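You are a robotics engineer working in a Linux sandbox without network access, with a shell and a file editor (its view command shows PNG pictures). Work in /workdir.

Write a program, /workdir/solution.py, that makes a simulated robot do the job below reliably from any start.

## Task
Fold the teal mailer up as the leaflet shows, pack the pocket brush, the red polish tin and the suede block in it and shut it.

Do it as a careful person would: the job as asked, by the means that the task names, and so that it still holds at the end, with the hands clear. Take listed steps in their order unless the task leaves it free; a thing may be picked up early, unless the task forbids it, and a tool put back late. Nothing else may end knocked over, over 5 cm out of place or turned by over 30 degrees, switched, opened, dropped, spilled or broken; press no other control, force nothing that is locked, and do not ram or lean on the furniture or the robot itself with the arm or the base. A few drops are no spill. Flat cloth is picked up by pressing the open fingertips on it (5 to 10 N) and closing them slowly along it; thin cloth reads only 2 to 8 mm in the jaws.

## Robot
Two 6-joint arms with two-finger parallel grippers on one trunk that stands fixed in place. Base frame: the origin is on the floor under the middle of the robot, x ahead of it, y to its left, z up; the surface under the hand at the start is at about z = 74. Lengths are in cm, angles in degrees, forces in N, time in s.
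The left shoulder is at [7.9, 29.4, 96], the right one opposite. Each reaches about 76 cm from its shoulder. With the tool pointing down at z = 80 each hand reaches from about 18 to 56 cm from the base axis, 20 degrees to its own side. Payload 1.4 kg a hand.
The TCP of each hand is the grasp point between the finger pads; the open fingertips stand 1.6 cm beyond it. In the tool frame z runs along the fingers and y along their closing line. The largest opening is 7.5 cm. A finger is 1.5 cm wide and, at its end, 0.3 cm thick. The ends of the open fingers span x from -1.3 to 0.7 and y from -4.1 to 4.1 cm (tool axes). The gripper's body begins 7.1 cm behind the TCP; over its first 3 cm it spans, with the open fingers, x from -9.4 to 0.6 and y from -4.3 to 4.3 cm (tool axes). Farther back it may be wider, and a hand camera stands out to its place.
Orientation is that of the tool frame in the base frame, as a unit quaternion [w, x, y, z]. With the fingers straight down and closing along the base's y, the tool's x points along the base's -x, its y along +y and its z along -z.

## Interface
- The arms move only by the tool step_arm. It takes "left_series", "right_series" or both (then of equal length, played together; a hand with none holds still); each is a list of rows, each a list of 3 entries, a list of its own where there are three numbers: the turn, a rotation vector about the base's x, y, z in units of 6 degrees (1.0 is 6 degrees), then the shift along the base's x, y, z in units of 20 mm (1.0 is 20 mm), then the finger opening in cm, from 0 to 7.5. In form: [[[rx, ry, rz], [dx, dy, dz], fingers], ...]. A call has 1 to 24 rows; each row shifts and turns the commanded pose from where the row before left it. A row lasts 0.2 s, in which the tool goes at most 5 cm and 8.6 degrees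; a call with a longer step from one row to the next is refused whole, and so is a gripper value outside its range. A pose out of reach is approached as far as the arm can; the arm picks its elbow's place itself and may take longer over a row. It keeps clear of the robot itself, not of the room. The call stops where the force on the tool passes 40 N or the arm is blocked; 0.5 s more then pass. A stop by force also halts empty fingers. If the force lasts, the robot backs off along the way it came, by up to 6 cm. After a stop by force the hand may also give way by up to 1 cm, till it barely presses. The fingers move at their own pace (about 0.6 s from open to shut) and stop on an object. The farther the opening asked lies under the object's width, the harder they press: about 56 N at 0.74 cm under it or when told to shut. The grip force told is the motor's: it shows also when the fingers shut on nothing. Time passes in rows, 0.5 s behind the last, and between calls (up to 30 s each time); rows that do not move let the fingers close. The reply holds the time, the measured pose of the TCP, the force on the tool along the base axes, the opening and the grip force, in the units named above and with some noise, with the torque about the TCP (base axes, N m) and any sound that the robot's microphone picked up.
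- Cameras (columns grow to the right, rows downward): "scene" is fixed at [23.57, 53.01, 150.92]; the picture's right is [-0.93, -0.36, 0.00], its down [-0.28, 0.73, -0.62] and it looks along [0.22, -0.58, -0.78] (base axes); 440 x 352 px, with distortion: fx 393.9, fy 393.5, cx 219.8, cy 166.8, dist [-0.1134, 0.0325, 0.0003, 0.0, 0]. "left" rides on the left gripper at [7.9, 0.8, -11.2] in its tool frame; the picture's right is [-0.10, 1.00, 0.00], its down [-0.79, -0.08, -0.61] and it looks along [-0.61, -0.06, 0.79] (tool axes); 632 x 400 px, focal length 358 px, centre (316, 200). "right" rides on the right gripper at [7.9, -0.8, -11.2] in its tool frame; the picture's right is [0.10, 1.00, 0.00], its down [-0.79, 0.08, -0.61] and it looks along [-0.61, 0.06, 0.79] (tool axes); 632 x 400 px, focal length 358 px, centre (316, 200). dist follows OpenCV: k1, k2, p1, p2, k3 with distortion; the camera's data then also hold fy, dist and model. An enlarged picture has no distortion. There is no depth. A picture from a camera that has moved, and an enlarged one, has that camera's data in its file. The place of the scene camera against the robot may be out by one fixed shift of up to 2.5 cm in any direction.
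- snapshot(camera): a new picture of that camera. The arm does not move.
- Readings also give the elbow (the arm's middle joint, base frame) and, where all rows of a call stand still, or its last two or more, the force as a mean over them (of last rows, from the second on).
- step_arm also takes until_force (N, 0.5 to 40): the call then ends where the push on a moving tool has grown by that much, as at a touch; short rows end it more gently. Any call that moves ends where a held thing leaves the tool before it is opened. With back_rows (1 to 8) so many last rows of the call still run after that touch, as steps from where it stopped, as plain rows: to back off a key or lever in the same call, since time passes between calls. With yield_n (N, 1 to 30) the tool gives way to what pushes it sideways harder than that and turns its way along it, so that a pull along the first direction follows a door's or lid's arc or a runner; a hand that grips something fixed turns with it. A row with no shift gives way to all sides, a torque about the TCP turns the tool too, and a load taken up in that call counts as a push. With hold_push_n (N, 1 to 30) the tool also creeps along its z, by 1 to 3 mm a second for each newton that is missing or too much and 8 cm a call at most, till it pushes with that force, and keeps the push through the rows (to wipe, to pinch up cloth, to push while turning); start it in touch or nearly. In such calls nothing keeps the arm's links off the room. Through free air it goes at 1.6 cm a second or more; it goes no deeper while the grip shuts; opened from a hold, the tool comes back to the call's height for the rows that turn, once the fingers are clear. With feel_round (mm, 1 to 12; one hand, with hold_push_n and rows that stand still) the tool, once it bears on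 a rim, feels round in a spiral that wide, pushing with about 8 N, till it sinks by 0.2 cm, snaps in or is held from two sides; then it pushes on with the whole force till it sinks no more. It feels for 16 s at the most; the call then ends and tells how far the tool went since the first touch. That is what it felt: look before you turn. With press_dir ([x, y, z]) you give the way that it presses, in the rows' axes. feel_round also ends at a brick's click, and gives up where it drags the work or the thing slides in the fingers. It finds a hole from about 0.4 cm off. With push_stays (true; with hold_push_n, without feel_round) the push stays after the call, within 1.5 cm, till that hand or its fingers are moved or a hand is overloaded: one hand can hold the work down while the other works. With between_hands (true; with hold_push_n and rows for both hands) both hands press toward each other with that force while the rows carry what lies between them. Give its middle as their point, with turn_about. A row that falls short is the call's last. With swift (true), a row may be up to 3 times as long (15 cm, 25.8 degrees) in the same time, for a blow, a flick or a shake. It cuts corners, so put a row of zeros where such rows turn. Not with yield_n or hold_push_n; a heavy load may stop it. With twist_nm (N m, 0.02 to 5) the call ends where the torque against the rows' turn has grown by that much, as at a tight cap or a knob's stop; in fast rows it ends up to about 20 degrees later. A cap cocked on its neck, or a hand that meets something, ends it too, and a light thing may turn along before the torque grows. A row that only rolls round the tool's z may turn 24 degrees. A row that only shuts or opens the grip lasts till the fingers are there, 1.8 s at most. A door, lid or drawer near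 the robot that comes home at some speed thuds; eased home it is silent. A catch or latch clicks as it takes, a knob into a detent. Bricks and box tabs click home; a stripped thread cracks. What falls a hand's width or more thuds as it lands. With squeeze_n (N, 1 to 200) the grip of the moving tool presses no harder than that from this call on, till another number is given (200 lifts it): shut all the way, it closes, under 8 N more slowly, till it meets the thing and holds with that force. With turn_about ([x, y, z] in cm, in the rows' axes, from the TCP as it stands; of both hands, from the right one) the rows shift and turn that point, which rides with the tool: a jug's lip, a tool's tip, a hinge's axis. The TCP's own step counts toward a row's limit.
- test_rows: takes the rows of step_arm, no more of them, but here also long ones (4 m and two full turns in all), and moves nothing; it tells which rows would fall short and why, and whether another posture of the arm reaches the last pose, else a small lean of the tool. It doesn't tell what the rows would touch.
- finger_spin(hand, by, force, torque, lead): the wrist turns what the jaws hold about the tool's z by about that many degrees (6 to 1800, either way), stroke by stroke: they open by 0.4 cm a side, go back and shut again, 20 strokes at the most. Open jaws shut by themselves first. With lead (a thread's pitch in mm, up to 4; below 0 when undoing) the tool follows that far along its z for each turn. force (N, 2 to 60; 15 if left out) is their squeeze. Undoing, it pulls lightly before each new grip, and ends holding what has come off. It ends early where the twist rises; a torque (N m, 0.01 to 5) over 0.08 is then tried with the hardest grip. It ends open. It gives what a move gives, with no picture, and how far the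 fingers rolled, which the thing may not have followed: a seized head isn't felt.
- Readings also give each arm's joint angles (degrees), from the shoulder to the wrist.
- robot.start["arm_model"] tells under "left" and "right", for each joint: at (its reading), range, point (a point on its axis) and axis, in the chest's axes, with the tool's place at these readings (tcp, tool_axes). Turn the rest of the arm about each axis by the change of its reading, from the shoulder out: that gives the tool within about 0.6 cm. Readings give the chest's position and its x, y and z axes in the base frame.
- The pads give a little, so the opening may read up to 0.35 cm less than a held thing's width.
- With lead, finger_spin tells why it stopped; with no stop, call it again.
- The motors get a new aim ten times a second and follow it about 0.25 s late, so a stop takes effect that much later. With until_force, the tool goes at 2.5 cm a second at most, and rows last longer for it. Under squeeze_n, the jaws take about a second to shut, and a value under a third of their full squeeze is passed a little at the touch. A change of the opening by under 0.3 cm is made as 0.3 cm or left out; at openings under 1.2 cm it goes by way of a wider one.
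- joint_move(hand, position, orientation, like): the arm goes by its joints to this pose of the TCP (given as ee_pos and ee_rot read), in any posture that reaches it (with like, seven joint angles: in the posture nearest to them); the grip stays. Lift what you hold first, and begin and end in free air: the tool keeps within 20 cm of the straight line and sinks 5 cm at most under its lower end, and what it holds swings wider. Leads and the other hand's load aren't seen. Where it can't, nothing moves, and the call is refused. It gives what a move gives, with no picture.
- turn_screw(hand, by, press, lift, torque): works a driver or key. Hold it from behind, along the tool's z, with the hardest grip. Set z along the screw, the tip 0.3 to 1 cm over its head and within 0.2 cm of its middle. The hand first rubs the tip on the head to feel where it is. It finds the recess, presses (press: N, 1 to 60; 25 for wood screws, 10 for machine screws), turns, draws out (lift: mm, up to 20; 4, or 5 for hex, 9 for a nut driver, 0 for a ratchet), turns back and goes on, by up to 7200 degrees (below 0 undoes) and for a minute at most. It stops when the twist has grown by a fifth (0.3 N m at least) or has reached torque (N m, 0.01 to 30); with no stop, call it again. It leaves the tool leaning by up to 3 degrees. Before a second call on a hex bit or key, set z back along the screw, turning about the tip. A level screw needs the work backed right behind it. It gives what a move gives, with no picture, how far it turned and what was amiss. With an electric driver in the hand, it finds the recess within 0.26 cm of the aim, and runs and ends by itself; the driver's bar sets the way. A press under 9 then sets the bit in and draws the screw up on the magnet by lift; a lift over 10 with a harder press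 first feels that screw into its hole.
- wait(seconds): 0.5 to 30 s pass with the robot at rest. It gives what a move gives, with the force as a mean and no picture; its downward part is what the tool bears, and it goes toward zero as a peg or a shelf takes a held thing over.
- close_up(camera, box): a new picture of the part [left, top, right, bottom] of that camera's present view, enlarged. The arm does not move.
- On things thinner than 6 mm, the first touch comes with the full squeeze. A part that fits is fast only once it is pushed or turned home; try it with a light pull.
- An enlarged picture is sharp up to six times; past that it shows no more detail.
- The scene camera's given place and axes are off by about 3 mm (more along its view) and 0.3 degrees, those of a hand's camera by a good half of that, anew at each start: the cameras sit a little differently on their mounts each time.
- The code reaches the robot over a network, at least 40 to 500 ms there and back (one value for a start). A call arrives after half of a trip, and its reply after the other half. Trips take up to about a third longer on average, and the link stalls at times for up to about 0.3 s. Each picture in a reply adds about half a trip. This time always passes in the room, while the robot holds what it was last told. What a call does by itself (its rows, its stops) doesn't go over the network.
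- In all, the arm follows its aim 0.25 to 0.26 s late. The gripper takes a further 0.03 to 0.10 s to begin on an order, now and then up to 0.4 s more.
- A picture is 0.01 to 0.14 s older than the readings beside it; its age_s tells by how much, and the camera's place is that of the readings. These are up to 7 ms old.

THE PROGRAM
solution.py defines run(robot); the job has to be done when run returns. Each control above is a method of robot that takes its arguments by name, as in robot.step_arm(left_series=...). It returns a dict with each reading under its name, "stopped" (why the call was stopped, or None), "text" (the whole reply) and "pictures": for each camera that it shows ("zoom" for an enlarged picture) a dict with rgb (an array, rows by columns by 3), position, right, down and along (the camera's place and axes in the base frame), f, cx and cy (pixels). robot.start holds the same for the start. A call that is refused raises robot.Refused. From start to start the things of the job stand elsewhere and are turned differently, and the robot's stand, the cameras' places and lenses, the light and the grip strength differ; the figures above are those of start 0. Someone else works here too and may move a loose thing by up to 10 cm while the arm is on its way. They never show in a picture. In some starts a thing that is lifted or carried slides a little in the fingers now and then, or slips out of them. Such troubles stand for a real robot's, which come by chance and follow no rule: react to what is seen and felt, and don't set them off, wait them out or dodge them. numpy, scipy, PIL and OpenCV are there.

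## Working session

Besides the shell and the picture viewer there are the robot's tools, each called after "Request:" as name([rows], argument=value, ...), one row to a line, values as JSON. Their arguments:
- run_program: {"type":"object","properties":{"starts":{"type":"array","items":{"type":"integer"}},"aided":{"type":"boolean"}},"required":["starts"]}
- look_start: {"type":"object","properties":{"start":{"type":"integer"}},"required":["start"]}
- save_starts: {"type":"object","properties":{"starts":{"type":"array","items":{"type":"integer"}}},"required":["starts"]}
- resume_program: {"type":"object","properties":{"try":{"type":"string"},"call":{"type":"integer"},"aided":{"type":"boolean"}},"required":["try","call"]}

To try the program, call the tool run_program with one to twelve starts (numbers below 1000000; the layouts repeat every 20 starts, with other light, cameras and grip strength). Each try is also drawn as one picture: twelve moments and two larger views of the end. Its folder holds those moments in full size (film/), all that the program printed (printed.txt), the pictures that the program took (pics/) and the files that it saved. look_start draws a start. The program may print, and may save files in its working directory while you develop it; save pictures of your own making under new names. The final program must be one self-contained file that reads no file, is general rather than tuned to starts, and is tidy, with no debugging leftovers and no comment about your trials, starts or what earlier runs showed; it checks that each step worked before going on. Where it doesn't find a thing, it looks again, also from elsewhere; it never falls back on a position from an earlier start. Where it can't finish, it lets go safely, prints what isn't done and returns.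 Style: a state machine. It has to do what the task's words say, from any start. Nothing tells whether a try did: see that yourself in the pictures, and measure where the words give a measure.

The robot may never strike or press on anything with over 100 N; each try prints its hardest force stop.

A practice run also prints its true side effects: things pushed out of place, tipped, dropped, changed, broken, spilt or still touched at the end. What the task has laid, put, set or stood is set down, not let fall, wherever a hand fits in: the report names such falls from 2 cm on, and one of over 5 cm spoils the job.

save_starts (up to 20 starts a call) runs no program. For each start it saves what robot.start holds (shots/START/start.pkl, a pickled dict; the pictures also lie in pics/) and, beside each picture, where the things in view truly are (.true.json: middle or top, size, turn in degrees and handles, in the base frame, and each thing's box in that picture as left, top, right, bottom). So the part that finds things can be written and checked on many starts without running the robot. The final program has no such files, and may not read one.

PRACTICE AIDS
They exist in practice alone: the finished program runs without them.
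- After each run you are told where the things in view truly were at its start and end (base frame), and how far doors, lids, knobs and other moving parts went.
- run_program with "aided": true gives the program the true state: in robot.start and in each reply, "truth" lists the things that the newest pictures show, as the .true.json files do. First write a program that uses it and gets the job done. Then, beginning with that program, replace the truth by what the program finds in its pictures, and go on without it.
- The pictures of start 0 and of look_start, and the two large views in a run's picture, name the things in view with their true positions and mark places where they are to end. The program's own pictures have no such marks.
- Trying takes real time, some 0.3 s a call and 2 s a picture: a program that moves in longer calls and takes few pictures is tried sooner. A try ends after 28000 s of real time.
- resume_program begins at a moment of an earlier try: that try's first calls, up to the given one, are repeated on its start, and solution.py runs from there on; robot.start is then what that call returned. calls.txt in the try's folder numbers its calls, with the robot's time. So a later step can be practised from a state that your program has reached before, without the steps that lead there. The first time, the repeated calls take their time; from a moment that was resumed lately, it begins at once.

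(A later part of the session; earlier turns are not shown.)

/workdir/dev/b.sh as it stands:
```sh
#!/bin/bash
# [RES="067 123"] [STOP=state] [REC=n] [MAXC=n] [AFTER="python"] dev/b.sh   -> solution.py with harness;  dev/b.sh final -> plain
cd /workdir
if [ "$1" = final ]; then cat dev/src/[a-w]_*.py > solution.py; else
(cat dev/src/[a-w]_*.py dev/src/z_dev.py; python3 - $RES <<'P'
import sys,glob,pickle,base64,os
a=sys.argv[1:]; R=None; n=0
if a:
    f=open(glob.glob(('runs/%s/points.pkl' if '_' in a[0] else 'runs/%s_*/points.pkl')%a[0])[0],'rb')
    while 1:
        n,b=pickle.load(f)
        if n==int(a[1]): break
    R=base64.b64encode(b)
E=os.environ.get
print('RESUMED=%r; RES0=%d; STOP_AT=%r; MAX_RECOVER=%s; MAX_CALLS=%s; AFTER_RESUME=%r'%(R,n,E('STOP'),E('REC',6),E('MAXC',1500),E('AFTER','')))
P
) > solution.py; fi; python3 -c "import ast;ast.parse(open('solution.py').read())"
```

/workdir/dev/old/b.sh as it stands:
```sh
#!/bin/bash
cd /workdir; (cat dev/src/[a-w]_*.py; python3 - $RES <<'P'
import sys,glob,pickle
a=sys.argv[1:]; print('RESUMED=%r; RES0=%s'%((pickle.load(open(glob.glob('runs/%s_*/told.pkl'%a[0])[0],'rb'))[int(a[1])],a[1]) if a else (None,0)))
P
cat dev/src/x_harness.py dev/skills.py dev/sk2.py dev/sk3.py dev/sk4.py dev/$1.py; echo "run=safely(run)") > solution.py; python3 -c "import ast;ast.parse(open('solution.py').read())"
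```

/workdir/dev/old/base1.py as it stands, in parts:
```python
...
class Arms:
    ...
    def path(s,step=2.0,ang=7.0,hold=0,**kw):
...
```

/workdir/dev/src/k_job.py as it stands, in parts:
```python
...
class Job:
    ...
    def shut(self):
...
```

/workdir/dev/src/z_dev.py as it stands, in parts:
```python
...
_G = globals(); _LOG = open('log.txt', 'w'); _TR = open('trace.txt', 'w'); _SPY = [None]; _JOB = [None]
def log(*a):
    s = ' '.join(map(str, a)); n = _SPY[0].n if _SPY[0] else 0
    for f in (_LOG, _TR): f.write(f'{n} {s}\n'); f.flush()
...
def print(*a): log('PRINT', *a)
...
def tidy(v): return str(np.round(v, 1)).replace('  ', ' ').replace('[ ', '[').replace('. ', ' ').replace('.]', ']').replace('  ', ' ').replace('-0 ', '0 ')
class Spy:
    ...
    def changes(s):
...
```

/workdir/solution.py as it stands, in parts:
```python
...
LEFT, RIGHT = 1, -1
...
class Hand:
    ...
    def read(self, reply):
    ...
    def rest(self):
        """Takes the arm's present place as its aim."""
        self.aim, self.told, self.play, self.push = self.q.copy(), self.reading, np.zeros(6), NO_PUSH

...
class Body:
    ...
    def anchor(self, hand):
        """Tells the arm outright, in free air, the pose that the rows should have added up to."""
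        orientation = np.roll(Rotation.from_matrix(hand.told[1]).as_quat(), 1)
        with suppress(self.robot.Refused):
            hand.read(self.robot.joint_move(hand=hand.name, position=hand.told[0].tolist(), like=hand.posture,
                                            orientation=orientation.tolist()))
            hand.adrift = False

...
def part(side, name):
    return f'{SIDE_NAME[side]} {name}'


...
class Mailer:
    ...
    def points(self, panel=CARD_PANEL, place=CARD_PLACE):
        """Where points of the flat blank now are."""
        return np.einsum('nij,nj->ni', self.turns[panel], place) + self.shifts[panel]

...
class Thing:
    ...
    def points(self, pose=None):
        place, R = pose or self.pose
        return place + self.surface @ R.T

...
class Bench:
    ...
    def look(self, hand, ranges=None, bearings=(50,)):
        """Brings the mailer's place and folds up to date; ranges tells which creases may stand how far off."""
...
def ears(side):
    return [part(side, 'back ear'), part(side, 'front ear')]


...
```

View /workdir/view/a.png

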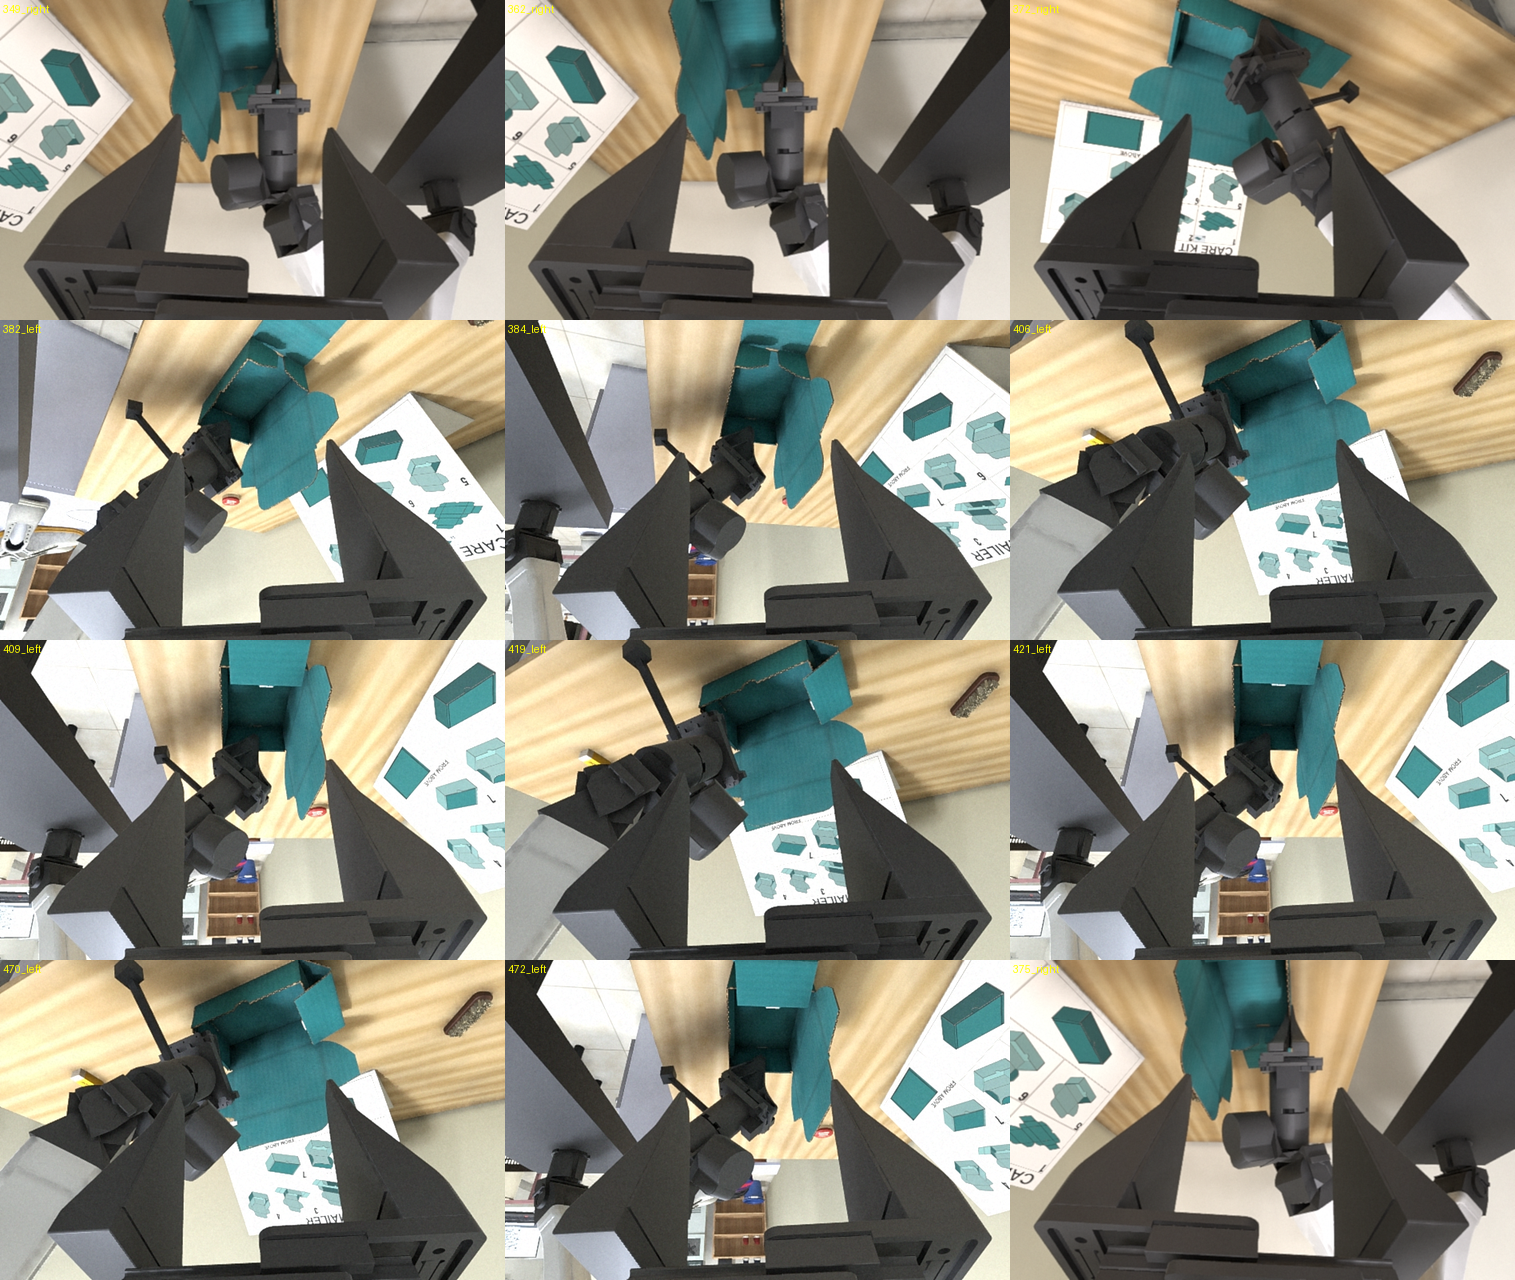

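```bash
cd /workdir; p=runs/107_start250/pics; python3 - <<'E'
import cv2,numpy as np
p='/workdir/runs/107_start250/pics/'
fs='435_right 447_left 454_right 508_left 512_right 609_right 611_right 624_left 626_left 648_left 650_left 665_left 667_left 697_left 699_left 879_right'.split()
T=[]
for f in fs:
    im=cv2.imread(p+f+'.png')[0:260,110:520]; im=(255*(im/255.)**0.75).astype(np.uint8); cv2.putText(im,f,(4,255),0,0.55,(0,255,255),2); T.append(im)
cv2.imwrite('/workdir/view/a.png',np.vstack([np.hstack(T[i:i+4]) for i in range(0,16,4)]))
E
cat dev/sum.sh dev/tr.sh dev/x.sh
```

```text
#!/bin/bash
for d in /workdir/runs/$1*; do echo "== $(basename $d) leant:$(grep -c leant $d/log.txt)"; grep -E "SETBACK|GIVEUP|CRASH|DONE|MISS" $d/log.txt | sed "s/; the commanded pose is now the measured one//;s/'//g" | cut -c1-170 | head -${2:-7}; done
#!/bin/bash
# dev/tr.sh run from to [width]
d=/workdir/runs/$1; [ -d $d ] || d=$(ls -d $d* | head -1)
awk -v a=$2 -v b=$3 '$1>=a && $1<=b' $d/trace.txt | grep -vE "(/fly|/check|/look|/home|/views|/travel) \|.*\| $" | sed 's/\/sweep//;s/   / /' | cut -c1-${4:-140}
#!/bin/bash
# dev/x.sh "run call" file : build with the experiment in file run after the resume
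RES="$1" AFTER="exec(base64.b64decode('$(base64 -w0 $2)').decode(),{**globals(),'job':job,'bench':bench})" /workdir/dev/b.sh
```

View /workdir/view/a.png

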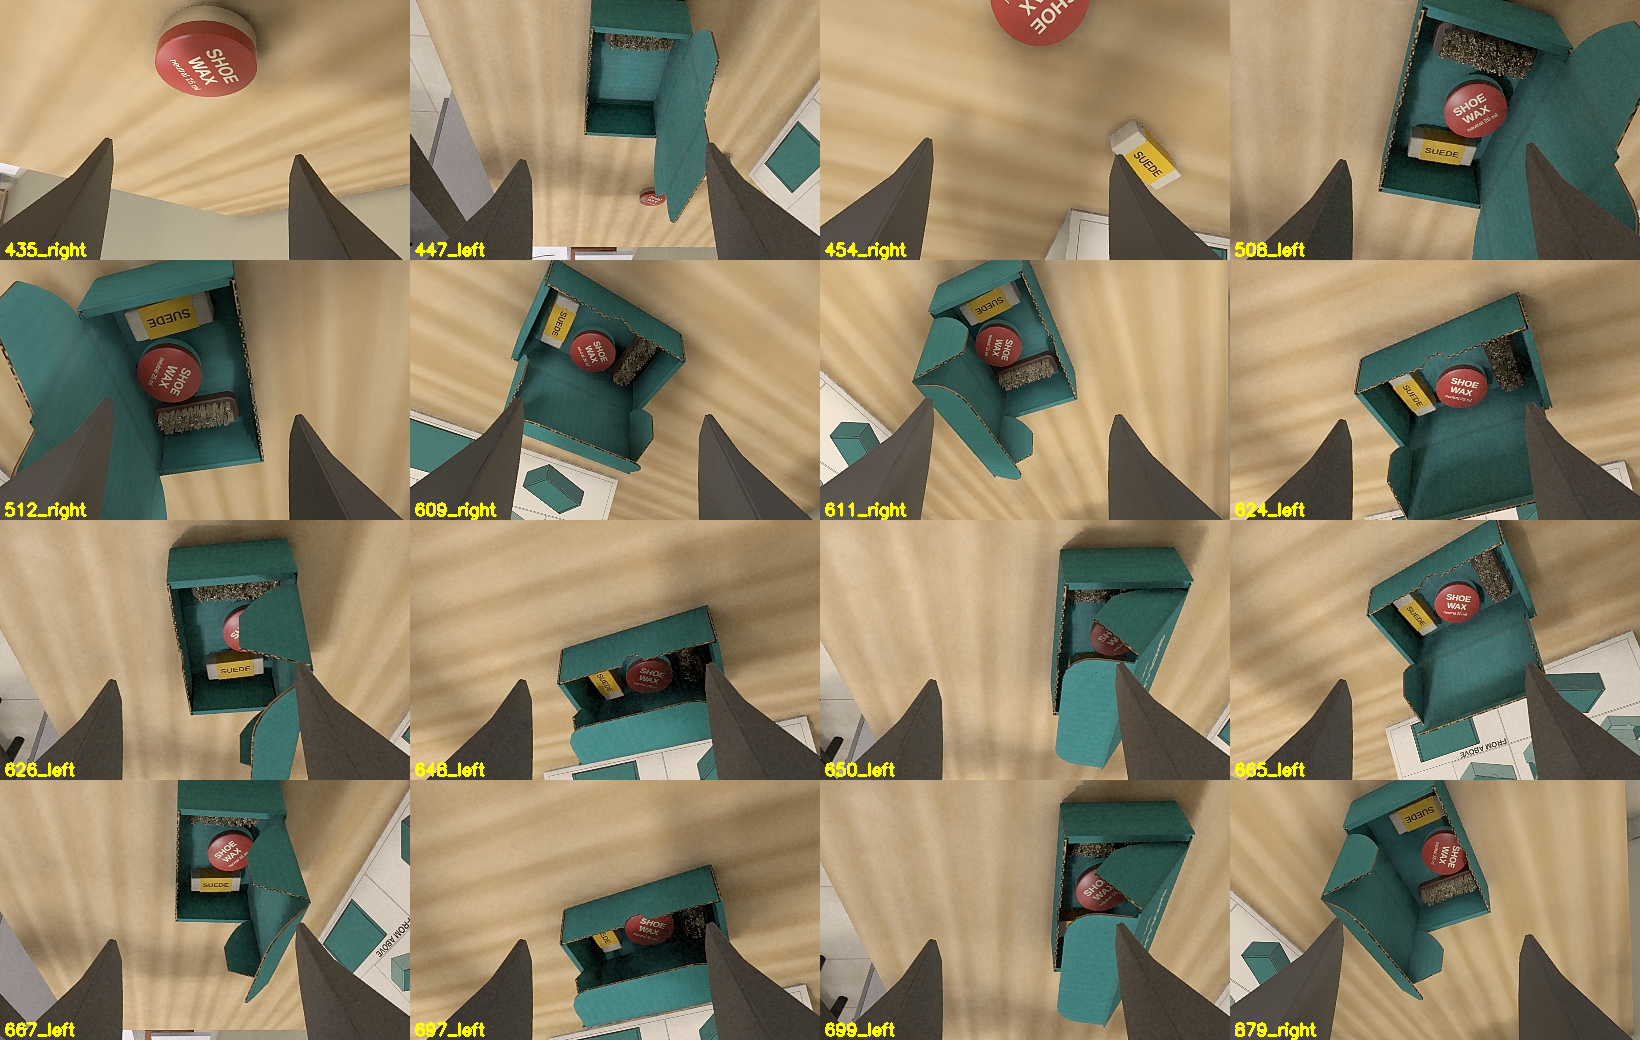

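```bash
cd /workdir; cp -r dev/src dev/src_bak107
REC=25 MAXC=680 dev/b.sh
```

```text
(no output)
```

Request:
run_program(starts=[209,250], aided=true)

```text
start 209: the program ran to its end; ended at 1075 s after 529 calls; force stops 0; side effects: none; picture: runs/108_start209/film.png
truly, at the start (base frame, cm): teal mailer middle [41.1, -4.5, 74.1], turned -112.0 degrees; pocket brush middle [53.4, 19.4, 75.0], turned -10.0 degrees; teal mailer inside top [41.5, -4.6, 74.2], turned -112.0 degrees; red polish tin middle [65.1, -39.6, 74.9], turned 12.0 degrees; suede block middle [43.8, -28.6, 74.9], turned 52.0 degrees; teal mailer front wall middle [34.3, -1.7, 74.1], turned to 0.0 degrees (shut 90.0, open 0.0); teal mailer left front ear middle [38.2, 7.5, 74.1], turned to -0.0 degrees (shut 90.0, open 0.0); teal mailer right inner wall middle [34.9, -19.5, 74.1], turned to -0.0 degrees (shut 90.0, open 0.0); teal mailer right wall top middle [36.0, -17.0, 74.1], turned to -0.0 degrees (shut 90.0, open 0.0); teal mailer right outer wall middle [37.0, -14.4, 74.1], turned to -0.0 degrees (shut 90.0, open 0.0); teal mailer right front ear middle [30.6, -10.9, 74.1], turned to -0.0 degrees (shut 90.0, open 0.0); teal mailer left outer wall middle [45.2, 5.4, 74.1], turned to -0.0 degrees (shut 90.0, open 0.0); teal mailer left wall top middle [46.3, 8.0, 74.1], turned to -0.0 degrees (shut 90.0, open 0.0); teal mailer right back ear middle [44.1, -16.4, 74.1], turned to 0.0 degrees (shut 90.0, open 0.0); teal mailer left inner wall middle [47.3, 10.6, 74.1], turned to -0.0 degrees (shut 90.0, open 0.0); teal mailer right lid wing middle [51.4, -18.6, 74.1], turned to 0.0 degrees (shut 90.0, open 0.0)
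truly, at the end (base frame, cm): teal mailer right wall top middle [44.5, -8.4, 79.3], turned to 94.4 degrees (shut 90.0, open 0.0); teal mailer left wall top middle [44.7, 7.4, 79.3], turned to 92.4 degrees (shut 90.0, open 0.0); teal mailer right outer wall middle [44.5, -8.6, 76.7], turned to 89.5 degrees (shut 90.0, open 0.0); teal mailer right inner wall middle [44.5, -8.1, 76.7], turned to 84.8 degrees (shut 90.0, open 0.0); teal mailer right lid wing middle [44.5, -7.7, 77.2], turned to 92.8 degrees (shut 90.0, open 0.0); teal mailer left outer wall middle [44.7, 7.6, 76.7], turned to 89.5 degrees (shut 90.0, open 0.0); teal mailer left lid wing middle [44.7, 6.8, 77.2], turned to 89.2 degrees (shut 90.0, open 0.0); teal mailer left inner wall middle [44.7, 7.1, 76.8], turned to 86.8 degrees (shut 90.0, open 0.0); teal mailer front wall middle [39.7, -0.4, 76.7], turned to 89.4 degrees (shut 90.0, open 0.0); teal mailer lid middle [44.6, -0.5, 79.1], turned to 91.4 degrees (shut 90.0, open 0.0); teal mailer tuck flap middle [39.9, -0.4, 76.6], turned to 88.1 degrees (shut 90.0, open 0.0); teal mailer back wall middle [49.4, -0.6, 76.7], turned to 91.1 degrees (shut 90.0, open 0.0)
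truly, parts that move: teal mailer front wall turns from 90 (shut) to 0 (open) degrees: 0 at the start, 0 to 90.6 on the way, 89.4 at the end; teal mailer left front ear turns from 90 (shut) to 0 (open) degrees: -0 at the start, -0 to 169.2 on the way, 89.4 at the end; teal mailer right inner wall turns from 90 (shut) to 0 (open) degrees: -0 at the start, -0 to 107.6 on the way, 84.8 at the end; teal mailer right wall top turns from 90 (shut) to 0 (open) degrees: -0 at the start, -0 to 103.2 on the way, 94.4 at the end; teal mailer right outer wall turns from 90 (shut) to 0 (open) degrees: -0 at the start, -0.1 to 90.5 on the way, 89.5 at the end; teal mailer right front ear turns from 90 (shut) to 0 (open) degrees: -0 at the start, -0 to 163 on the way, 89.4 at the end; teal mailer left outer wall turns from 90 (shut) to 0 (open) degrees: -0 at the start, -0 to 90.5 on the way, 89.5 at the end; teal mailer left wall top turns from 90 (shut) to 0 (open) degrees: -0 at the start, -0 to 103.4 on the way, 92.4 at the end

start 250: the program ran to its end; ended at 1051 s after 528 calls; force stops 0; side effects: none; picture: runs/108_start250/film.png
truly, at the start (base frame, cm): teal mailer middle [44.6, -6.1, 74.1], turned -74.0 degrees; pocket brush middle [51.3, 19.0, 75.0], turned -58.0 degrees; teal mailer inside top [45.0, -6.0, 74.2], turned -74.0 degrees; red polish tin middle [61.0, -32.0, 74.9], turned -29.0 degrees; suede block middle [64.1, -4.0, 75.1], turned 22.0 degrees; teal mailer right front ear middle [40.3, -17.6, 74.1], turned to -0.0 degrees (shut 90.0, open 0.0); teal mailer front wall middle [37.5, -8.1, 74.1], turned to -0.0 degrees (shut 90.0, open 0.0); teal mailer right outer wall middle [47.5, -16.3, 74.1], turned to 0.0 degrees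 (shut 90.0, open 0.0); teal mailer right wall top middle [48.3, -19.1, 74.1], turned to 0.0 degrees (shut 90.0, open 0.0); teal mailer right inner wall middle [49.1, -21.7, 74.1], turned to 0.0 degrees (shut 90.0, open 0.0); teal mailer left inner wall middle [40.1, 9.6, 74.1], turned to -0.0 degrees (shut 90.0, open 0.0); teal mailer left front ear middle [34.9, 1.5, 74.1], turned to -0.0 degrees (shut 90.0, open 0.0); teal mailer left wall top middle [40.9, 6.9, 74.1], turned to -0.0 degrees (shut 90.0, open 0.0); teal mailer left outer wall middle [41.7, 4.2, 74.1], turned to -0.0 degrees (shut 90.0, open 0.0); teal mailer right back ear middle [54.3, -13.6, 74.1], turned to 0.0 degrees (shut 90.0, open 0.0); teal mailer back wall middle [51.8, -4.0, 74.1], turned to -0.0 degrees (shut 90.0, open 0.0)
truly, at the end (base frame, cm): teal mailer left wall top middle [44.2, 8.8, 79.3], turned to 94.9 degrees (shut 90.0, open 0.0); teal mailer right wall top middle [44.4, -7.0, 79.3], turned to 92.8 degrees (shut 90.0, open 0.0); teal mailer left outer wall middle [44.2, 9.0, 76.7], turned to 89.5 degrees (shut 90.0, open 0.0); teal mailer left lid wing middle [44.2, 8.2, 77.2], turned to 88.8 degrees (shut 90.0, open 0.0); teal mailer right outer wall middle [44.4, -7.2, 76.7], turned to 89.5 degrees (shut 90.0, open 0.0); teal mailer right inner wall middle [44.4, -6.7, 76.7], turned to 86.4 degrees (shut 90.0, open 0.0); teal mailer right lid wing middle [44.3, -6.3, 77.2], turned to 92.3 degrees (shut 90.0, open 0.0); teal mailer front wall middle [39.4, 0.8, 76.7], turned to 89.4 degrees (shut 90.0, open 0.0); teal mailer tuck flap middle [39.6, 0.8, 76.6], turned to 88.0 degrees (shut 90.0, open 0.0); teal mailer lid middle [44.3, 0.9, 79.1], turned to 91.5 degrees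 (shut 90.0, open 0.0); teal mailer back wall middle [49.1, 1.0, 76.7], turned to 91.0 degrees (shut 90.0, open 0.0)
truly, parts that move: teal mailer right front ear turns from 90 (shut) to 0 (open) degrees: -0 at the start, -0 to 164.8 on the way, 89.4 at the end; teal mailer front wall turns from 90 (shut) to 0 (open) degrees: -0 at the start, -0.3 to 90.4 on the way, 89.4 at the end; teal mailer right outer wall turns from 90 (shut) to 0 (open) degrees: 0 at the start, 0 to 90.4 on the way, 89.5 at the end; teal mailer right wall top turns from 90 (shut) to 0 (open) degrees: 0 at the start, 0 to 103.2 on the way, 92.8 at the end; teal mailer right inner wall turns from 90 (shut) to 0 (open) degrees: 0 at the start, 0 to 107.4 on the way, 86.4 at the end; teal mailer left inner wall turns from 90 (shut) to 0 (open) degrees: -0 at the start, -0 to 101.9 on the way, 84.3 at the end; teal mailer left front ear turns from 90 (shut) to 0 (open) degrees: -0 at the start, -0 to 169.1 on the way, 89.4 at the end; teal mailer left wall top turns from 90 (shut) to 0 (open) degrees: -0 at the start, -0 to 103.3 on the way, 94.9 at the end
```

```bash
cd /workdir; cat > dev/pmap.py <<'E'
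import sys,glob,os
d='/workdir/runs/'+sys.argv[1]
pics=sorted([os.path.basename(f)[:-4] for f in glob.glob(d+'/pics/*.png') if not os.path.basename(f).startswith('000')],key=lambda s:int(s.split('_')[0]))
sn=[l.split()[0] for l in open(d+'/calls.txt') if 'snapshot' in l]
print(len(pics),len(sn),' '.join(f'{p}={c}' for p,c in zip(pics,sn) if int(sys.argv[2])<=int(p.split('_')[0])<=int(sys.argv[3])))
E
python3 dev/pmap.py 107_start209 280 425; python3 dev/pmap.py 107_start250 570 700; grep -E "STATE (lock|pack)" runs/108_start209/log.txt | head -9 | tr '\n' ';'; echo; tail -22 runs/108_start250/log.txt | cut -c1-150; sed -n '/^class Hand/,$p' dev/src/a_base.py
```

```text
93 93 281_left=240 288_right=247 302_right=260 311_right=268 313_right=270 321_right=277 347_right=301 349_right=303 360_right=313 362_right=315 372_right=325 375_right=327 382_left=334 384_left=336 406_left=357 409_left=359 419_left=369 421_left=371
182 182 572_left=517 574_left=519 579_left=524 581_left=526 583_left=528 585_left=530 594_left=538 596_left=540 604_left=548 606_left=550 609_right=553 611_right=555 624_left=567 626_left=569 628_left=571 630_left=573 633_right=576 635_right=578 648_left=590 650_left=592 665_left=606 667_left=608 674_right=615 677_left=618 679_left=620 682_right=623 684_right=625 697_left=637 699_left=639
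268 STATE lock_side_walls t=514 ;270 STATE lock_side_walls t=516 ;277 STATE lock_side_walls t=535 ;302 STATE lock_side_walls t=589 ;314 STATE lock_side_walls t=620 ;323 STATE lock_side_walls t=641 ;347 STATE lock_side_walls t=693 ;347 STATE pack_things t=693 ;375 STATE pack_things t=738 ;
429  saw hold_wall:5/look [44.1 -0.2 -0.1] d[0.1 -0.7 -0.1] LT=90(96) LI=90(85) m66/0.94 0.0s
438  saw hold_wing:7/look [44.3 0.1 -2.1] d[0.2 -0.5 -0.1] L=-0(-1) m57/0.93 0.1s
449  saw fold_flaps:19/check [44.2 0 -1.9] d[0.2 -0.6 0.1] L=-1(-1) LW=87(88) m90/0.81 1.2s
449 STATE fold_flaps t=876 
467  saw fold_flaps:19/check [44 0.2 -0.4] d[0.2 -0.6 -0.4] T=14(14) m100/0.83 0.9s
467 STATE fold_flaps t=903 
482  saw fold_flaps:19/check [44 0.3 -0.9] d[0.2 -0.5 0.1] T=64(64) m95/0.86 0.3s
482 STATE fold_flaps t=926 
489  saw fold_flaps:19/check [44.3 0.3 0.9] d[0.2 -0.6 -0.1] L=0(-0) LT=90(95) LI=90(84) RW=102(104) m122/0.87 0.4s
489 STATE fold_flaps t=940 
489 STATE shut t=940 
489 STATE set_wings t=940 
493  saw set_wings:6/check [44.2 0.4 0.7] d[0.1 -0.5 -0.3] LT=90(95) LI=90(84) RW=103(104) m122/0.98 0.2s
498 STATE set_wings t=959 
503  saw set_wings:6/check [44.3 0.4 0.7] d[0.2 -0.5 -0.3] LT=90(95) LI=90(84) RW=91(92) m124/0.98 0.2s
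503 STATE shut t=969 
503 STATE set_wings t=969 
508  saw set_wings:6/check [44.3 0.2 0.8] d[0.2 -0.7 -0.2] LW=87(88) m129/0.91 0.2s
508 STATE shut t=977 
522  saw shut:20/check [44.4 0.3 0.2] d[0.1 -0.6 -0.8] L=90(92) T=84(88) LT=90(95) LI=90(84) m105/0.88 0.4s
522 STATE shut t=1040 
528 DONE t=1051 {'X': 44, 'Y': 1, 'H': 1, 'LO': 90, 'LT': 95, 'LI': 84, 'LFE': 89, 'LW': 89, 'RO': 90, 'RT': 93, 'RI': 86, 'RFE': 89, 'RBE': 89, 'RW':
class Hand:
    """One arm: what it reads, what it was told, and by how much its readings are off."""

    def __init__(self, side, reply):
        self.side, self.name = side, SIDE_NAME[side]
        self.errors = np.zeros(15)  # joint zeros, shoulder's shift and turn, camera's turn
        self.finger = 0.0  # where on the closing line pushes act
        self.adrift = False  # whether a stop has left it unsure what the arm was last told
        self.read(reply)
        self.rest()
        self.opening = min(self.gap, OPEN)

    def read(self, reply):
        rotation = Rotation.from_quat(np.roll(reply[f'{self.name}_ee_rot'], -1)).as_matrix()
        self.reading = np.array(reply[f'{self.name}_ee_pos'], float), rotation
        self.posture = [float(angle) for angle in reply[f'{self.name}_joint angles']]
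        self.q = arm_joints(self.side, *self.reading)
        if self.q is None:
            self.q = np.delete(self.posture, 2)
        self.gap = float(reply[f'{self.name}_finger_gap'])

    def rest(self):
        """Takes the arm's present place as its aim."""
        self.aim, self.told, self.play, self.push = self.q.copy(), self.reading, np.zeros(6), NO_PUSH

    def pose_at(self, q, errors=None):
        errors = self.errors if errors is None else errors
        *_, tcp, R = arm_chain(self.side, q + errors[:6])
        lean, root = turn(errors[9:12]), shoulder(self.side)
        return root + errors[6:9] + lean @ (tcp + R @ FINGERTIP - root), lean @ R

    def joints_for(self, place, R, margin=1.0):
        """Readings at which the fingertips truly have this pose, or None."""
        back, root = turn(-self.errors[9:12]), shoulder(self.side)
        q = arm_joints(self.side, root + back @ (place - R @ FINGERTIP - root - self.errors[6:9]), back @ R)
        if q is None:
            return None
        q -= self.errors[:6]
        return q if np.all(q > JOINT_LOW + margin) and np.all(q < JOINT_HIGH - margin) else None

    def joints_near(self, place, R, q):
        """Like joints_for, but at a joint's end the hand may lean a little otherwise; q lies close by."""
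        def miss(angles):
            reached, reached_R = self.pose_at(angles)
            return np.append(100 * (reached - place), turn_between(R, reached_R))

        exact = self.joints_for(place, R)
        if exact is not None:
            return exact
        low, high = np.maximum(JOINT_LOW + 1, [-180, -180, 18, -180, -180, -180]), JOINT_HIGH - 1
        near = least_squares(miss, np.clip(q, low, high), bounds=(low, high), xtol=1e-4)
        if np.linalg.norm(near.fun) > 12:
            raise Setback(f'the {self.name} hand does not reach {np.round(place)}')
        return near.x

    @property
    def pose(self):
        return self.pose_at(self.q)

    @property
    def goal(self):
        return self.pose_at(self.aim)

    def levers(self, q, finger=0.0):
        """How far a fingertip moves for a radian of each joint; finger is its place on the closing line."""
        def tip(angles):
            place, R = self.pose_at(angles)
            return place + finger * R[:, 1]
        return np.array([tip(q + 0.01 * step) - tip(q) for step in np.eye(6)]) / np.radians(0.01)

    @property
    def felt(self):
        """The force that the fingertip exerts, from how far the joints lag behind what they were told."""
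        told = arm_joints(self.side, *self.told)
        lag = (self.aim if told is None else told) - self.q
        levers = self.levers(self.q, self.finger) / (JOINT_STIFFNESS * JOINT_PLAY)[:, None]
        return np.linalg.lstsq(levers, lag / JOINT_PLAY, rcond=None)[0]

    def order(self, q, push):
        """The pose to ask for so that the arm gets to q, led by as much as its joints stick and give."""
        give = self.levers(q, self.finger) @ push / JOINT_STIFFNESS if push.any() else 0
        return arm_chain(self.side, np.clip(q + self.play + give, JOINT_LOW + 0.5, JOINT_HIGH - 0.5))[3:]

    def row(self, q, opening, push):
        """The row of step_arm for these joint angles; what is too long for one row is left for the next."""
        self.play = np.clip(self.play + 8 * (q - self.aim), -JOINT_PLAY, JOINT_PLAY)
        tcp, R = self.order(q, push)
        shift, twist = tcp - self.told[0], turn_between(self.told[1], R)
        share = 1 / max(1, np.linalg.norm(shift) / 4.9, np.linalg.norm(twist) / 8.4)
        self.told = self.told[0] + shift * share, turn(twist * share) @ self.told[1]
        self.aim, self.opening, self.push = q, opening, push
        return [list(twist * share / 6), list(shift * share / 2), float(opening)]

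    def line(self, stops, pace, swivel=6.0):
        """(joints, opening, push) for each row of a straight way through the stops."""
        q, (place, R), opening, push, way = self.aim, self.goal, self.opening, self.push, []
        for stop in stops:
            end, end_R, opening, end_push = (old if new is None else new
                                             for old, new in zip((place, R, opening, push), stop))
            twist = turn_between(R, end_R)
            count = max(np.linalg.norm(end - place) / pace, np.linalg.norm(twist) / swivel)
            count = max(1, int(np.ceil(max(count, np.linalg.norm(end_push - push) / 3) - 0.05)))
            for share in np.arange(1, count + 1) / count:
                q = self.joints_near(place + (end - place) * share, turn(twist * share) @ R, q)
                way.append((q, opening, push + (end_push - push) * share))
            place, R, push = end, end_R, end_push
        return way

    def swing(self, ends, opening):
        """Like line, but straight in the joints from one set of angles to the next: for free air."""
        way = []
        for start, end in zip([self.aim] + ends, ends):
            poses = [self.pose_at(q) for q in np.linspace(start, end, 9)]
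            count = 8 * max(max(np.linalg.norm(b[0] - a[0]) / 3.2, np.linalg.norm(turn_between(a[1], b[1])) / 6.4)
                            for a, b in zip(poses, poses[1:]))
            way += [(q, opening, NO_PUSH) for q in np.linspace(start, end, 2 + int(count))[1:]]
        return way

    def compliance(self, direction):
        """By how much the fingertip gives way to a newton along the direction."""
        levers = self.levers(self.q, self.finger) @ direction
        return levers @ np.radians(levers / JOINT_STIFFNESS)


class Body:
    """Both arms."""

    def __init__(self, robot):
        self.robot = robot
        self.hands = {side: Hand(side, robot.start) for side in (LEFT, RIGHT)}
        self.clicks = 0

    def play(self, ways, **options):
        """Plays the ways of one or both hands together."""
        length = max(map(len, ways.values()))
        for first in range(0, length, 24):
            series = {f'{hand.name}_series': [hand.row(*way[min(i, len(way) - 1)])
                                              for i in range(first, min(first + 24, length))]
                      for hand, way in ways.items()}
            try:
                reply = self.robot.step_arm(**series, **options)
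            except self.robot.Refused as refusal:
                self.halt(refusal)
            self.clicks += 'click' in str(reply.get('heard'))
            for hand in self.hands.values():
                hand.read(reply)
            stopped = reply['stopped'] or next((reply[key] for key in reply if 'out of reach' in key), None)
            if stopped:
                self.halt(stopped)

    def halt(self, reason):
        for hand in self.hands.values():
            hand.rest()
            hand.adrift = True
        raise Halted(str(reason))

    def anchor(self, hand):
        """Tells the arm outright, in free air, the pose that the rows should have added up to."""
        orientation = np.roll(Rotation.from_matrix(hand.told[1]).as_quat(), 1)
        with suppress(self.robot.Refused):
            hand.read(self.robot.joint_move(hand=hand.name, position=hand.told[0].tolist(), like=hand.posture,
                                            orientation=orientation.tolist()))
            hand.adrift = False
```

```bash
cd /workdir; cat > dev/two.sh <<'E'
#!/bin/bash
# dev/two.sh : harness build that picks a pickled job by the resume time (dev/two.txt: time run call afterfile stop maxcalls)
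cd /workdir; REC=25 dev/b.sh
python3 - >> solution.py <<'P'
import pickle,base64
T=[]
for l in open('dev/two.txt'):
    if not l.strip() or l[0]=='#': continue
    t,run,call,after,stop,maxc=l.split()
    f=open('runs/%s/points.pkl'%run,'rb')
    while 1:
        n,b=pickle.load(f)
        if n==int(call): break
    T.append((float(t),base64.b64encode(b),n,open('dev/'+after).read(),stop,int(maxc)))
print('_TWO=%r'%T)
print('''_run0=run
def run(robot):
    t,R,n,a,stop,maxc=min(_TWO,key=lambda e:abs(e[0]-robot.start['time']))
    _G.update(RESUMED=R,RES0=n,STOP_AT=stop,MAX_CALLS=maxc,AFTER_RESUME="exec(%r,{**globals(),'job':job,'bench':bench})"%a); _run0(robot)''')
P
python3 -c "import ast;ast.parse(open('solution.py').read())"
E
chmod +x dev/two.sh
cat > dev/aft250.py <<'E'
for h in bench.hands.values():
    h.read(bench.robot.start); h.rest(); bench.body.anchor(h)
log('TRUE', bench.robot.changes())
bench.look(bench.hands[RIGHT], {part(LEFT,'wing'):(70,120), part(RIGHT,'wing'):(70,120), 'tuck':(30,100), 'lid':(-10,20)}, (25,60))
job.wings_to_set=[]
E
cat > dev/aft209.py <<'E'
for h in bench.hands.values():
    old=h.reading[0]; h.read(bench.robot.start); log('shift', h.name, tidy(h.reading[0]-old))
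log('TRUE', bench.robot.changes())
h=bench.hands[RIGHT]; h.rest(); bench.body.anchor(h)
bench.look(h, {'back':(70,100), **dict.fromkeys(ears(RIGHT),(45,105))}, (70,))
E
grep -E "^(277|555) " runs/107_start209/calls.txt runs/107_start250/calls.txt
awk '$1>=240 && $1<=350' runs/108_start209/log.txt | cut -c1-140
```

```text
runs/107_start209/calls.txt:277 529.0 s snapshot
runs/107_start250/calls.txt:277 526.8 s step_arm
runs/107_start250/calls.txt:555 1064.5 s snapshot
240  saw hold_front:13/look [43.5 -0.3 360.2] d[-0.2 0 -0.8] F=49(48) m92/0.92 0.1s
247  saw hold_front:26/look [43.7 -0.3 360.8] d[-0.1 0.3 -0.2]  m52/1.00 0.0s
260  saw fold_ears:9/check [43.7 -0.1 361 ] d[-0.1 0.6 0 ] RBE=87(89) m54/0.98 0.2s
260 STATE fold_ears t=498 
268  saw fold_ears:9/check [43.7 -0.1 361 ] d[-0.1 0.6 0 ] F=84(90) RFE=86(84) m64/0.99 0.2s
268 STATE fold_ears t=514 
268 STATE lock_side_walls t=514 
270  saw lock_side_walls:12/check [43.7 -0.1 361 ] d[-0.1 0.6 0 ] F=84(90) RFE=86(84) RBE=87(89) m65/1.00 0.2s
270 STATE fold_ears t=516 
270 STATE lock_side_walls t=516 
277  saw lock_side_walls:16/check [43.7 -0.2 360.7] d[-0.1 0.5 -0.3] F=81(90) B=86(87) RFE=89(84) RBE=87(89) m59/0.99 0.2s
277 STATE fold_ears t=535 
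277 STATE lock_side_walls t=535 
302  saw roll_and_lock:8/check [43.9 0.1 361 ] d[0 0.4 0 ] RO=89(90) RT=77(74) RI=96(104) RFE=90(89) RBE=97 m100/0.99 1.2s
302 STATE fold_ears t=589 
302 STATE lock_side_walls t=589 
310 NOTE {'heard': 'click'}
314  saw roll_and_lock:8/check [44 0 361.2] d[0.1 0.3 -0.8] RT=90(96) RI=90(84) m97/0.90 0.0s
314 STATE fold_ears t=620 
314 STATE lock_side_walls t=620 
321  saw hold_wall:5/look [43.5 -0.2 360.9] d[-0.2 -0.2 -0.1] RT=90(96) RI=90(84) m66/0.94 0.0s
323  saw lock_side_walls:12/check [43.7 -0.1 361.3] d[0 -0.1 0.3] LFE=93(87) LBE=90(86) RT=90(96) RI=90(84) m67/0.96 0.2s
323 STATE fold_ears t=641 
323 STATE lock_side_walls t=641 
343 NOTE {'heard': 'click'}
347  saw roll_and_lock:8/check [43.6 -0.4 361 ] d[0 -0.1 0 ] RT=90(96) RI=90(84) m102/0.87 0.0s
347 STATE fold_ears t=693 
347 STATE lock_side_walls t=693 
347 STATE pack_things t=693 
```

```bash
cd /workdir; dev/tr.sh 108_start209 277 314 190; printf '529 108_start209 277 aft209.py pack_things 375\n1064.5 108_start250 508 aft250.py none 575\n' > dev/two.txt; dev/two.sh
```

```text
277  saw lock_side_walls:16/check [43.7 -0.2 360.7] d[-0.1 0.5 -0.3] F=81(90) B=86(87) RFE=89(84) RBE=87(89) m59/0.99 0.2s
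277 STATE fold_ears t=535 
277 STATE lock_side_walls t=535 
279 roll_wall:15 |r e[-0.2 0 0 ] F[0 2 -2] g0.0 | 
280 roll_wall:16 |l e[0.2 0 0.2] F[-1 1 3] g0.1 | M[43.7 -0.6 0.8 1 5 ] F=84 LO=2
281 roll_wall:17 |r e[0 -0.3 -0.2] F[0 2 -1] g0.0 | M[43.8 -0.3 0.7 1 5 ] RO=4 RT=3 RI=2
282 roll_wall:18 |l e[0.2 0.3 0 ] F[0 -1 -14] g0.1 | M[43.8 -0.3 0.1 1 0 ] F=89 RO=8 RT=5 RI=4
283 tilt_front:1 |l e[0.1 0.3 0 ] F[-1 0 -11] g0.1 | F=77
284 roll_wall:25 |r e[0.1 0.6 0.7] F[0 2 0] g0.0 | RO=23 RT=11 RI=10
285 roll_wall:28 |r e[0.1 0.3 0.4] F[0 2 -1] g0.0 | RO=42 RT=5 RI=4
286 roll_wall:28 |r e[0 0.1 0.1] F[0 2 -1] g0.0 | RO=70
287 roll_wall:28 |r e[0 0 0] F[0 2 -2] g0.0 | RO=88 RFE=89
288 tilt_front:1 |l e[0.3 0.4 0 ] F[-1 0 -11] g0.1 | F=90
289 roll_wall:37 |r e[0.1 -0.1 0 ] F[0 0 -0] g7.5 | RO=76
290 roll_wall:40 |r e[-0.3 -0.4 -0.4] F[1 0 -4] g7.5 | RO=90 RT=103 RI=45
291 roll_wall:45 |r e[-0.1 0 -0.3] F[0 0 0] g6.3 | 
292 lock_wall:6 |r e[0.3 0.4 0.1] F[0 -1 1] g1.8 | RT=96 RI=68
293 lock_wall:10 |r e[0.2 0 0.1] F[-1 0 1] g0.6 | RT=73 RI=108
294 lock_wall:13 |r e[0 0 -0.2] F[-1 0 -10] g0.6 | 
295 lock_wall:14 |r e[0.1 0 -0.1] F[-1 0 -6] g0.6 | RT=76 RI=104
296 lock_wall:15 |r e[0.2 0 0.2] F[0 0 1] g2.5 | RT=74
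297 lock_wall:19 |r e[0 -0.1 0 ] F[1 0 -3] g0.0 | 
298 lock_wall:20 |r e[0.1 -0.1 0 ] F[-2 0 3] g0.0 | 
302  saw roll_and_lock:8/check [43.9 0.1 361 ] d[0 0.4 0 ] RO=89(90) RT=77(74) RI=96(104) RFE=90(89) RBE=97 m100/0.99 1.2s
302 STATE fold_ears t=589 
302 STATE lock_side_walls t=589 
304 straddle_wall:9 |r e[0.3 0.1 0.3] F[0 1 -0] g4.2 | RT=66 RI=69
305 lock_wall:6 |r e[0.2 -0.3 0 ] F[0 0 1] g0.6 | RT=75 RI=106
306 lock_wall:13 |r e[-0.1 -0.2 -0.3] F[-1 0 -9] g0.6 | RT=77 RI=104
307 lock_wall:14 |r e[0 -0.2 -0.2] F[-1 0 -5] g0.6 | 
308 lock_wall:15 |r e[0.2 0.1 0.1] F[-1 0 1] g2.5 | RT=80 RI=99
309 lock_wall:19 |r e[0.2 0 0 ] F[1 0 -3] g0.0 | 
310 NOTE {'heard': 'click'}
310 lock_wall:20 |r e[0.1 -0.1 0 ] F[-1 0 3] g0.0 | RT=97 RI=84
314  saw roll_and_lock:8/check [44 0 361.2] d[0.1 0.3 -0.8] RT=90(96) RI=90(84) m97/0.90 0.0s
314 STATE fold_ears t=620 
314 STATE lock_side_walls t=620 
```

Request:
resume_program(try="107_start250", call=555, aided=true)

```text
start 250: the program ran to its end; ended at 1274 s after 73 calls; force stops 0; side effects: none; picture: runs/109_start250/film.png
truly, at the start (base frame, cm): teal mailer middle [44.6, -6.1, 74.1], turned -74.0 degrees; pocket brush middle [51.3, 19.0, 75.0], turned -58.0 degrees; teal mailer inside top [45.0, -6.0, 74.2], turned -74.0 degrees; red polish tin middle [61.0, -32.0, 74.9], turned -29.0 degrees; suede block middle [64.1, -4.0, 75.1], turned 22.0 degrees; teal mailer right front ear middle [40.3, -17.6, 74.1], turned to -0.0 degrees (shut 90.0, open 0.0); teal mailer front wall middle [37.5, -8.1, 74.1], turned to -0.0 degrees (shut 90.0, open 0.0); teal mailer right outer wall middle [47.5, -16.3, 74.1], turned to 0.0 degrees (shut 90.0, open 0.0); teal mailer right wall top middle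 [48.3, -19.1, 74.1], turned to 0.0 degrees (shut 90.0, open 0.0); teal mailer right inner wall middle [49.1, -21.7, 74.1], turned to 0.0 degrees (shut 90.0, open 0.0); teal mailer left inner wall middle [40.1, 9.6, 74.1], turned to -0.0 degrees (shut 90.0, open 0.0); teal mailer left front ear middle [34.9, 1.5, 74.1], turned to -0.0 degrees (shut 90.0, open 0.0); teal mailer left wall top middle [40.9, 6.9, 74.1], turned to -0.0 degrees (shut 90.0, open 0.0); teal mailer left outer wall middle [41.7, 4.2, 74.1], turned to -0.0 degrees (shut 90.0, open 0.0); teal mailer right back ear middle [54.3, -13.6, 74.1], turned to 0.0 degrees (shut 90.0, open 0.0); teal mailer back wall middle [51.8, -4.0, 74.1], turned to -0.0 degrees (shut 90.0, open 0.0)
truly, at the end (base frame, cm): suede block middle [42.4, -4.1, 75.1], turned -91.0 degrees; teal mailer left wall top middle [43.4, 8.5, 79.3], turned to 90.2 degrees (shut 90.0, open 0.0); teal mailer right wall top middle [43.3, -7.2, 79.3], turned to 96.4 degrees (shut 90.0, open 0.0); teal mailer left lid wing middle [43.2, 7.9, 77.8], turned to 88.6 degrees (shut 90.0, open 0.0); teal mailer left outer wall middle [43.4, 8.7, 76.7], turned to 89.5 degrees (shut 90.0, open 0.0); teal mailer right outer wall middle [43.3, -7.5, 76.7], turned to 89.5 degrees (shut 90.0, open 0.0); teal mailer right lid wing middle [43.1, -6.5, 77.8], turned to 92.9 degrees (shut 90.0, open 0.0); teal mailer tuck flap middle [38.7, 0.7, 77.7], turned to 94.1 degrees (shut 90.0, open 0.0); teal mailer lid middle [43.4, 0.6, 79.6], turned to 85.0 degrees (shut 90.0, open 0.0); teal mailer front wall middle [38.5, 0.7, 76.7], turned to 89.4 degrees (shut 90.0, open 0.0); teal mailer back wall middle [48.2, 0.6, 76.7], turned to 90.8 degrees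 (shut 90.0, open 0.0)
truly, parts that move: teal mailer right front ear turns from 90 (shut) to 0 (open) degrees: -0 at the start, -0 to 159.9 on the way, 89.4 at the end; teal mailer front wall turns from 90 (shut) to 0 (open) degrees: -0 at the start, -0 to 90.5 on the way, 89.4 at the end; teal mailer right outer wall turns from 90 (shut) to 0 (open) degrees: 0 at the start, 0 to 90.5 on the way, 89.5 at the end; teal mailer right wall top turns from 90 (shut) to 0 (open) degrees: 0 at the start, 0 to 103.6 on the way, 96.4 at the end; teal mailer right inner wall turns from 90 (shut) to 0 (open) degrees: 0 at the start, 0 to 106.8 on the way, 82.8 at the end; teal mailer left inner wall turns from 90 (shut) to 0 (open) degrees: -0 at the start, -0 to 106.8 on the way, 89 at the end; teal mailer left front ear turns from 90 (shut) to 0 (open) degrees: -0 at the start, -0 to 167.5 on the way, 89.4 at the end; teal mailer left wall top turns from 90 (shut) to 0 (open) degrees: -0 at the start, -0 to 103.4 on the way, 90.2 at the end
```

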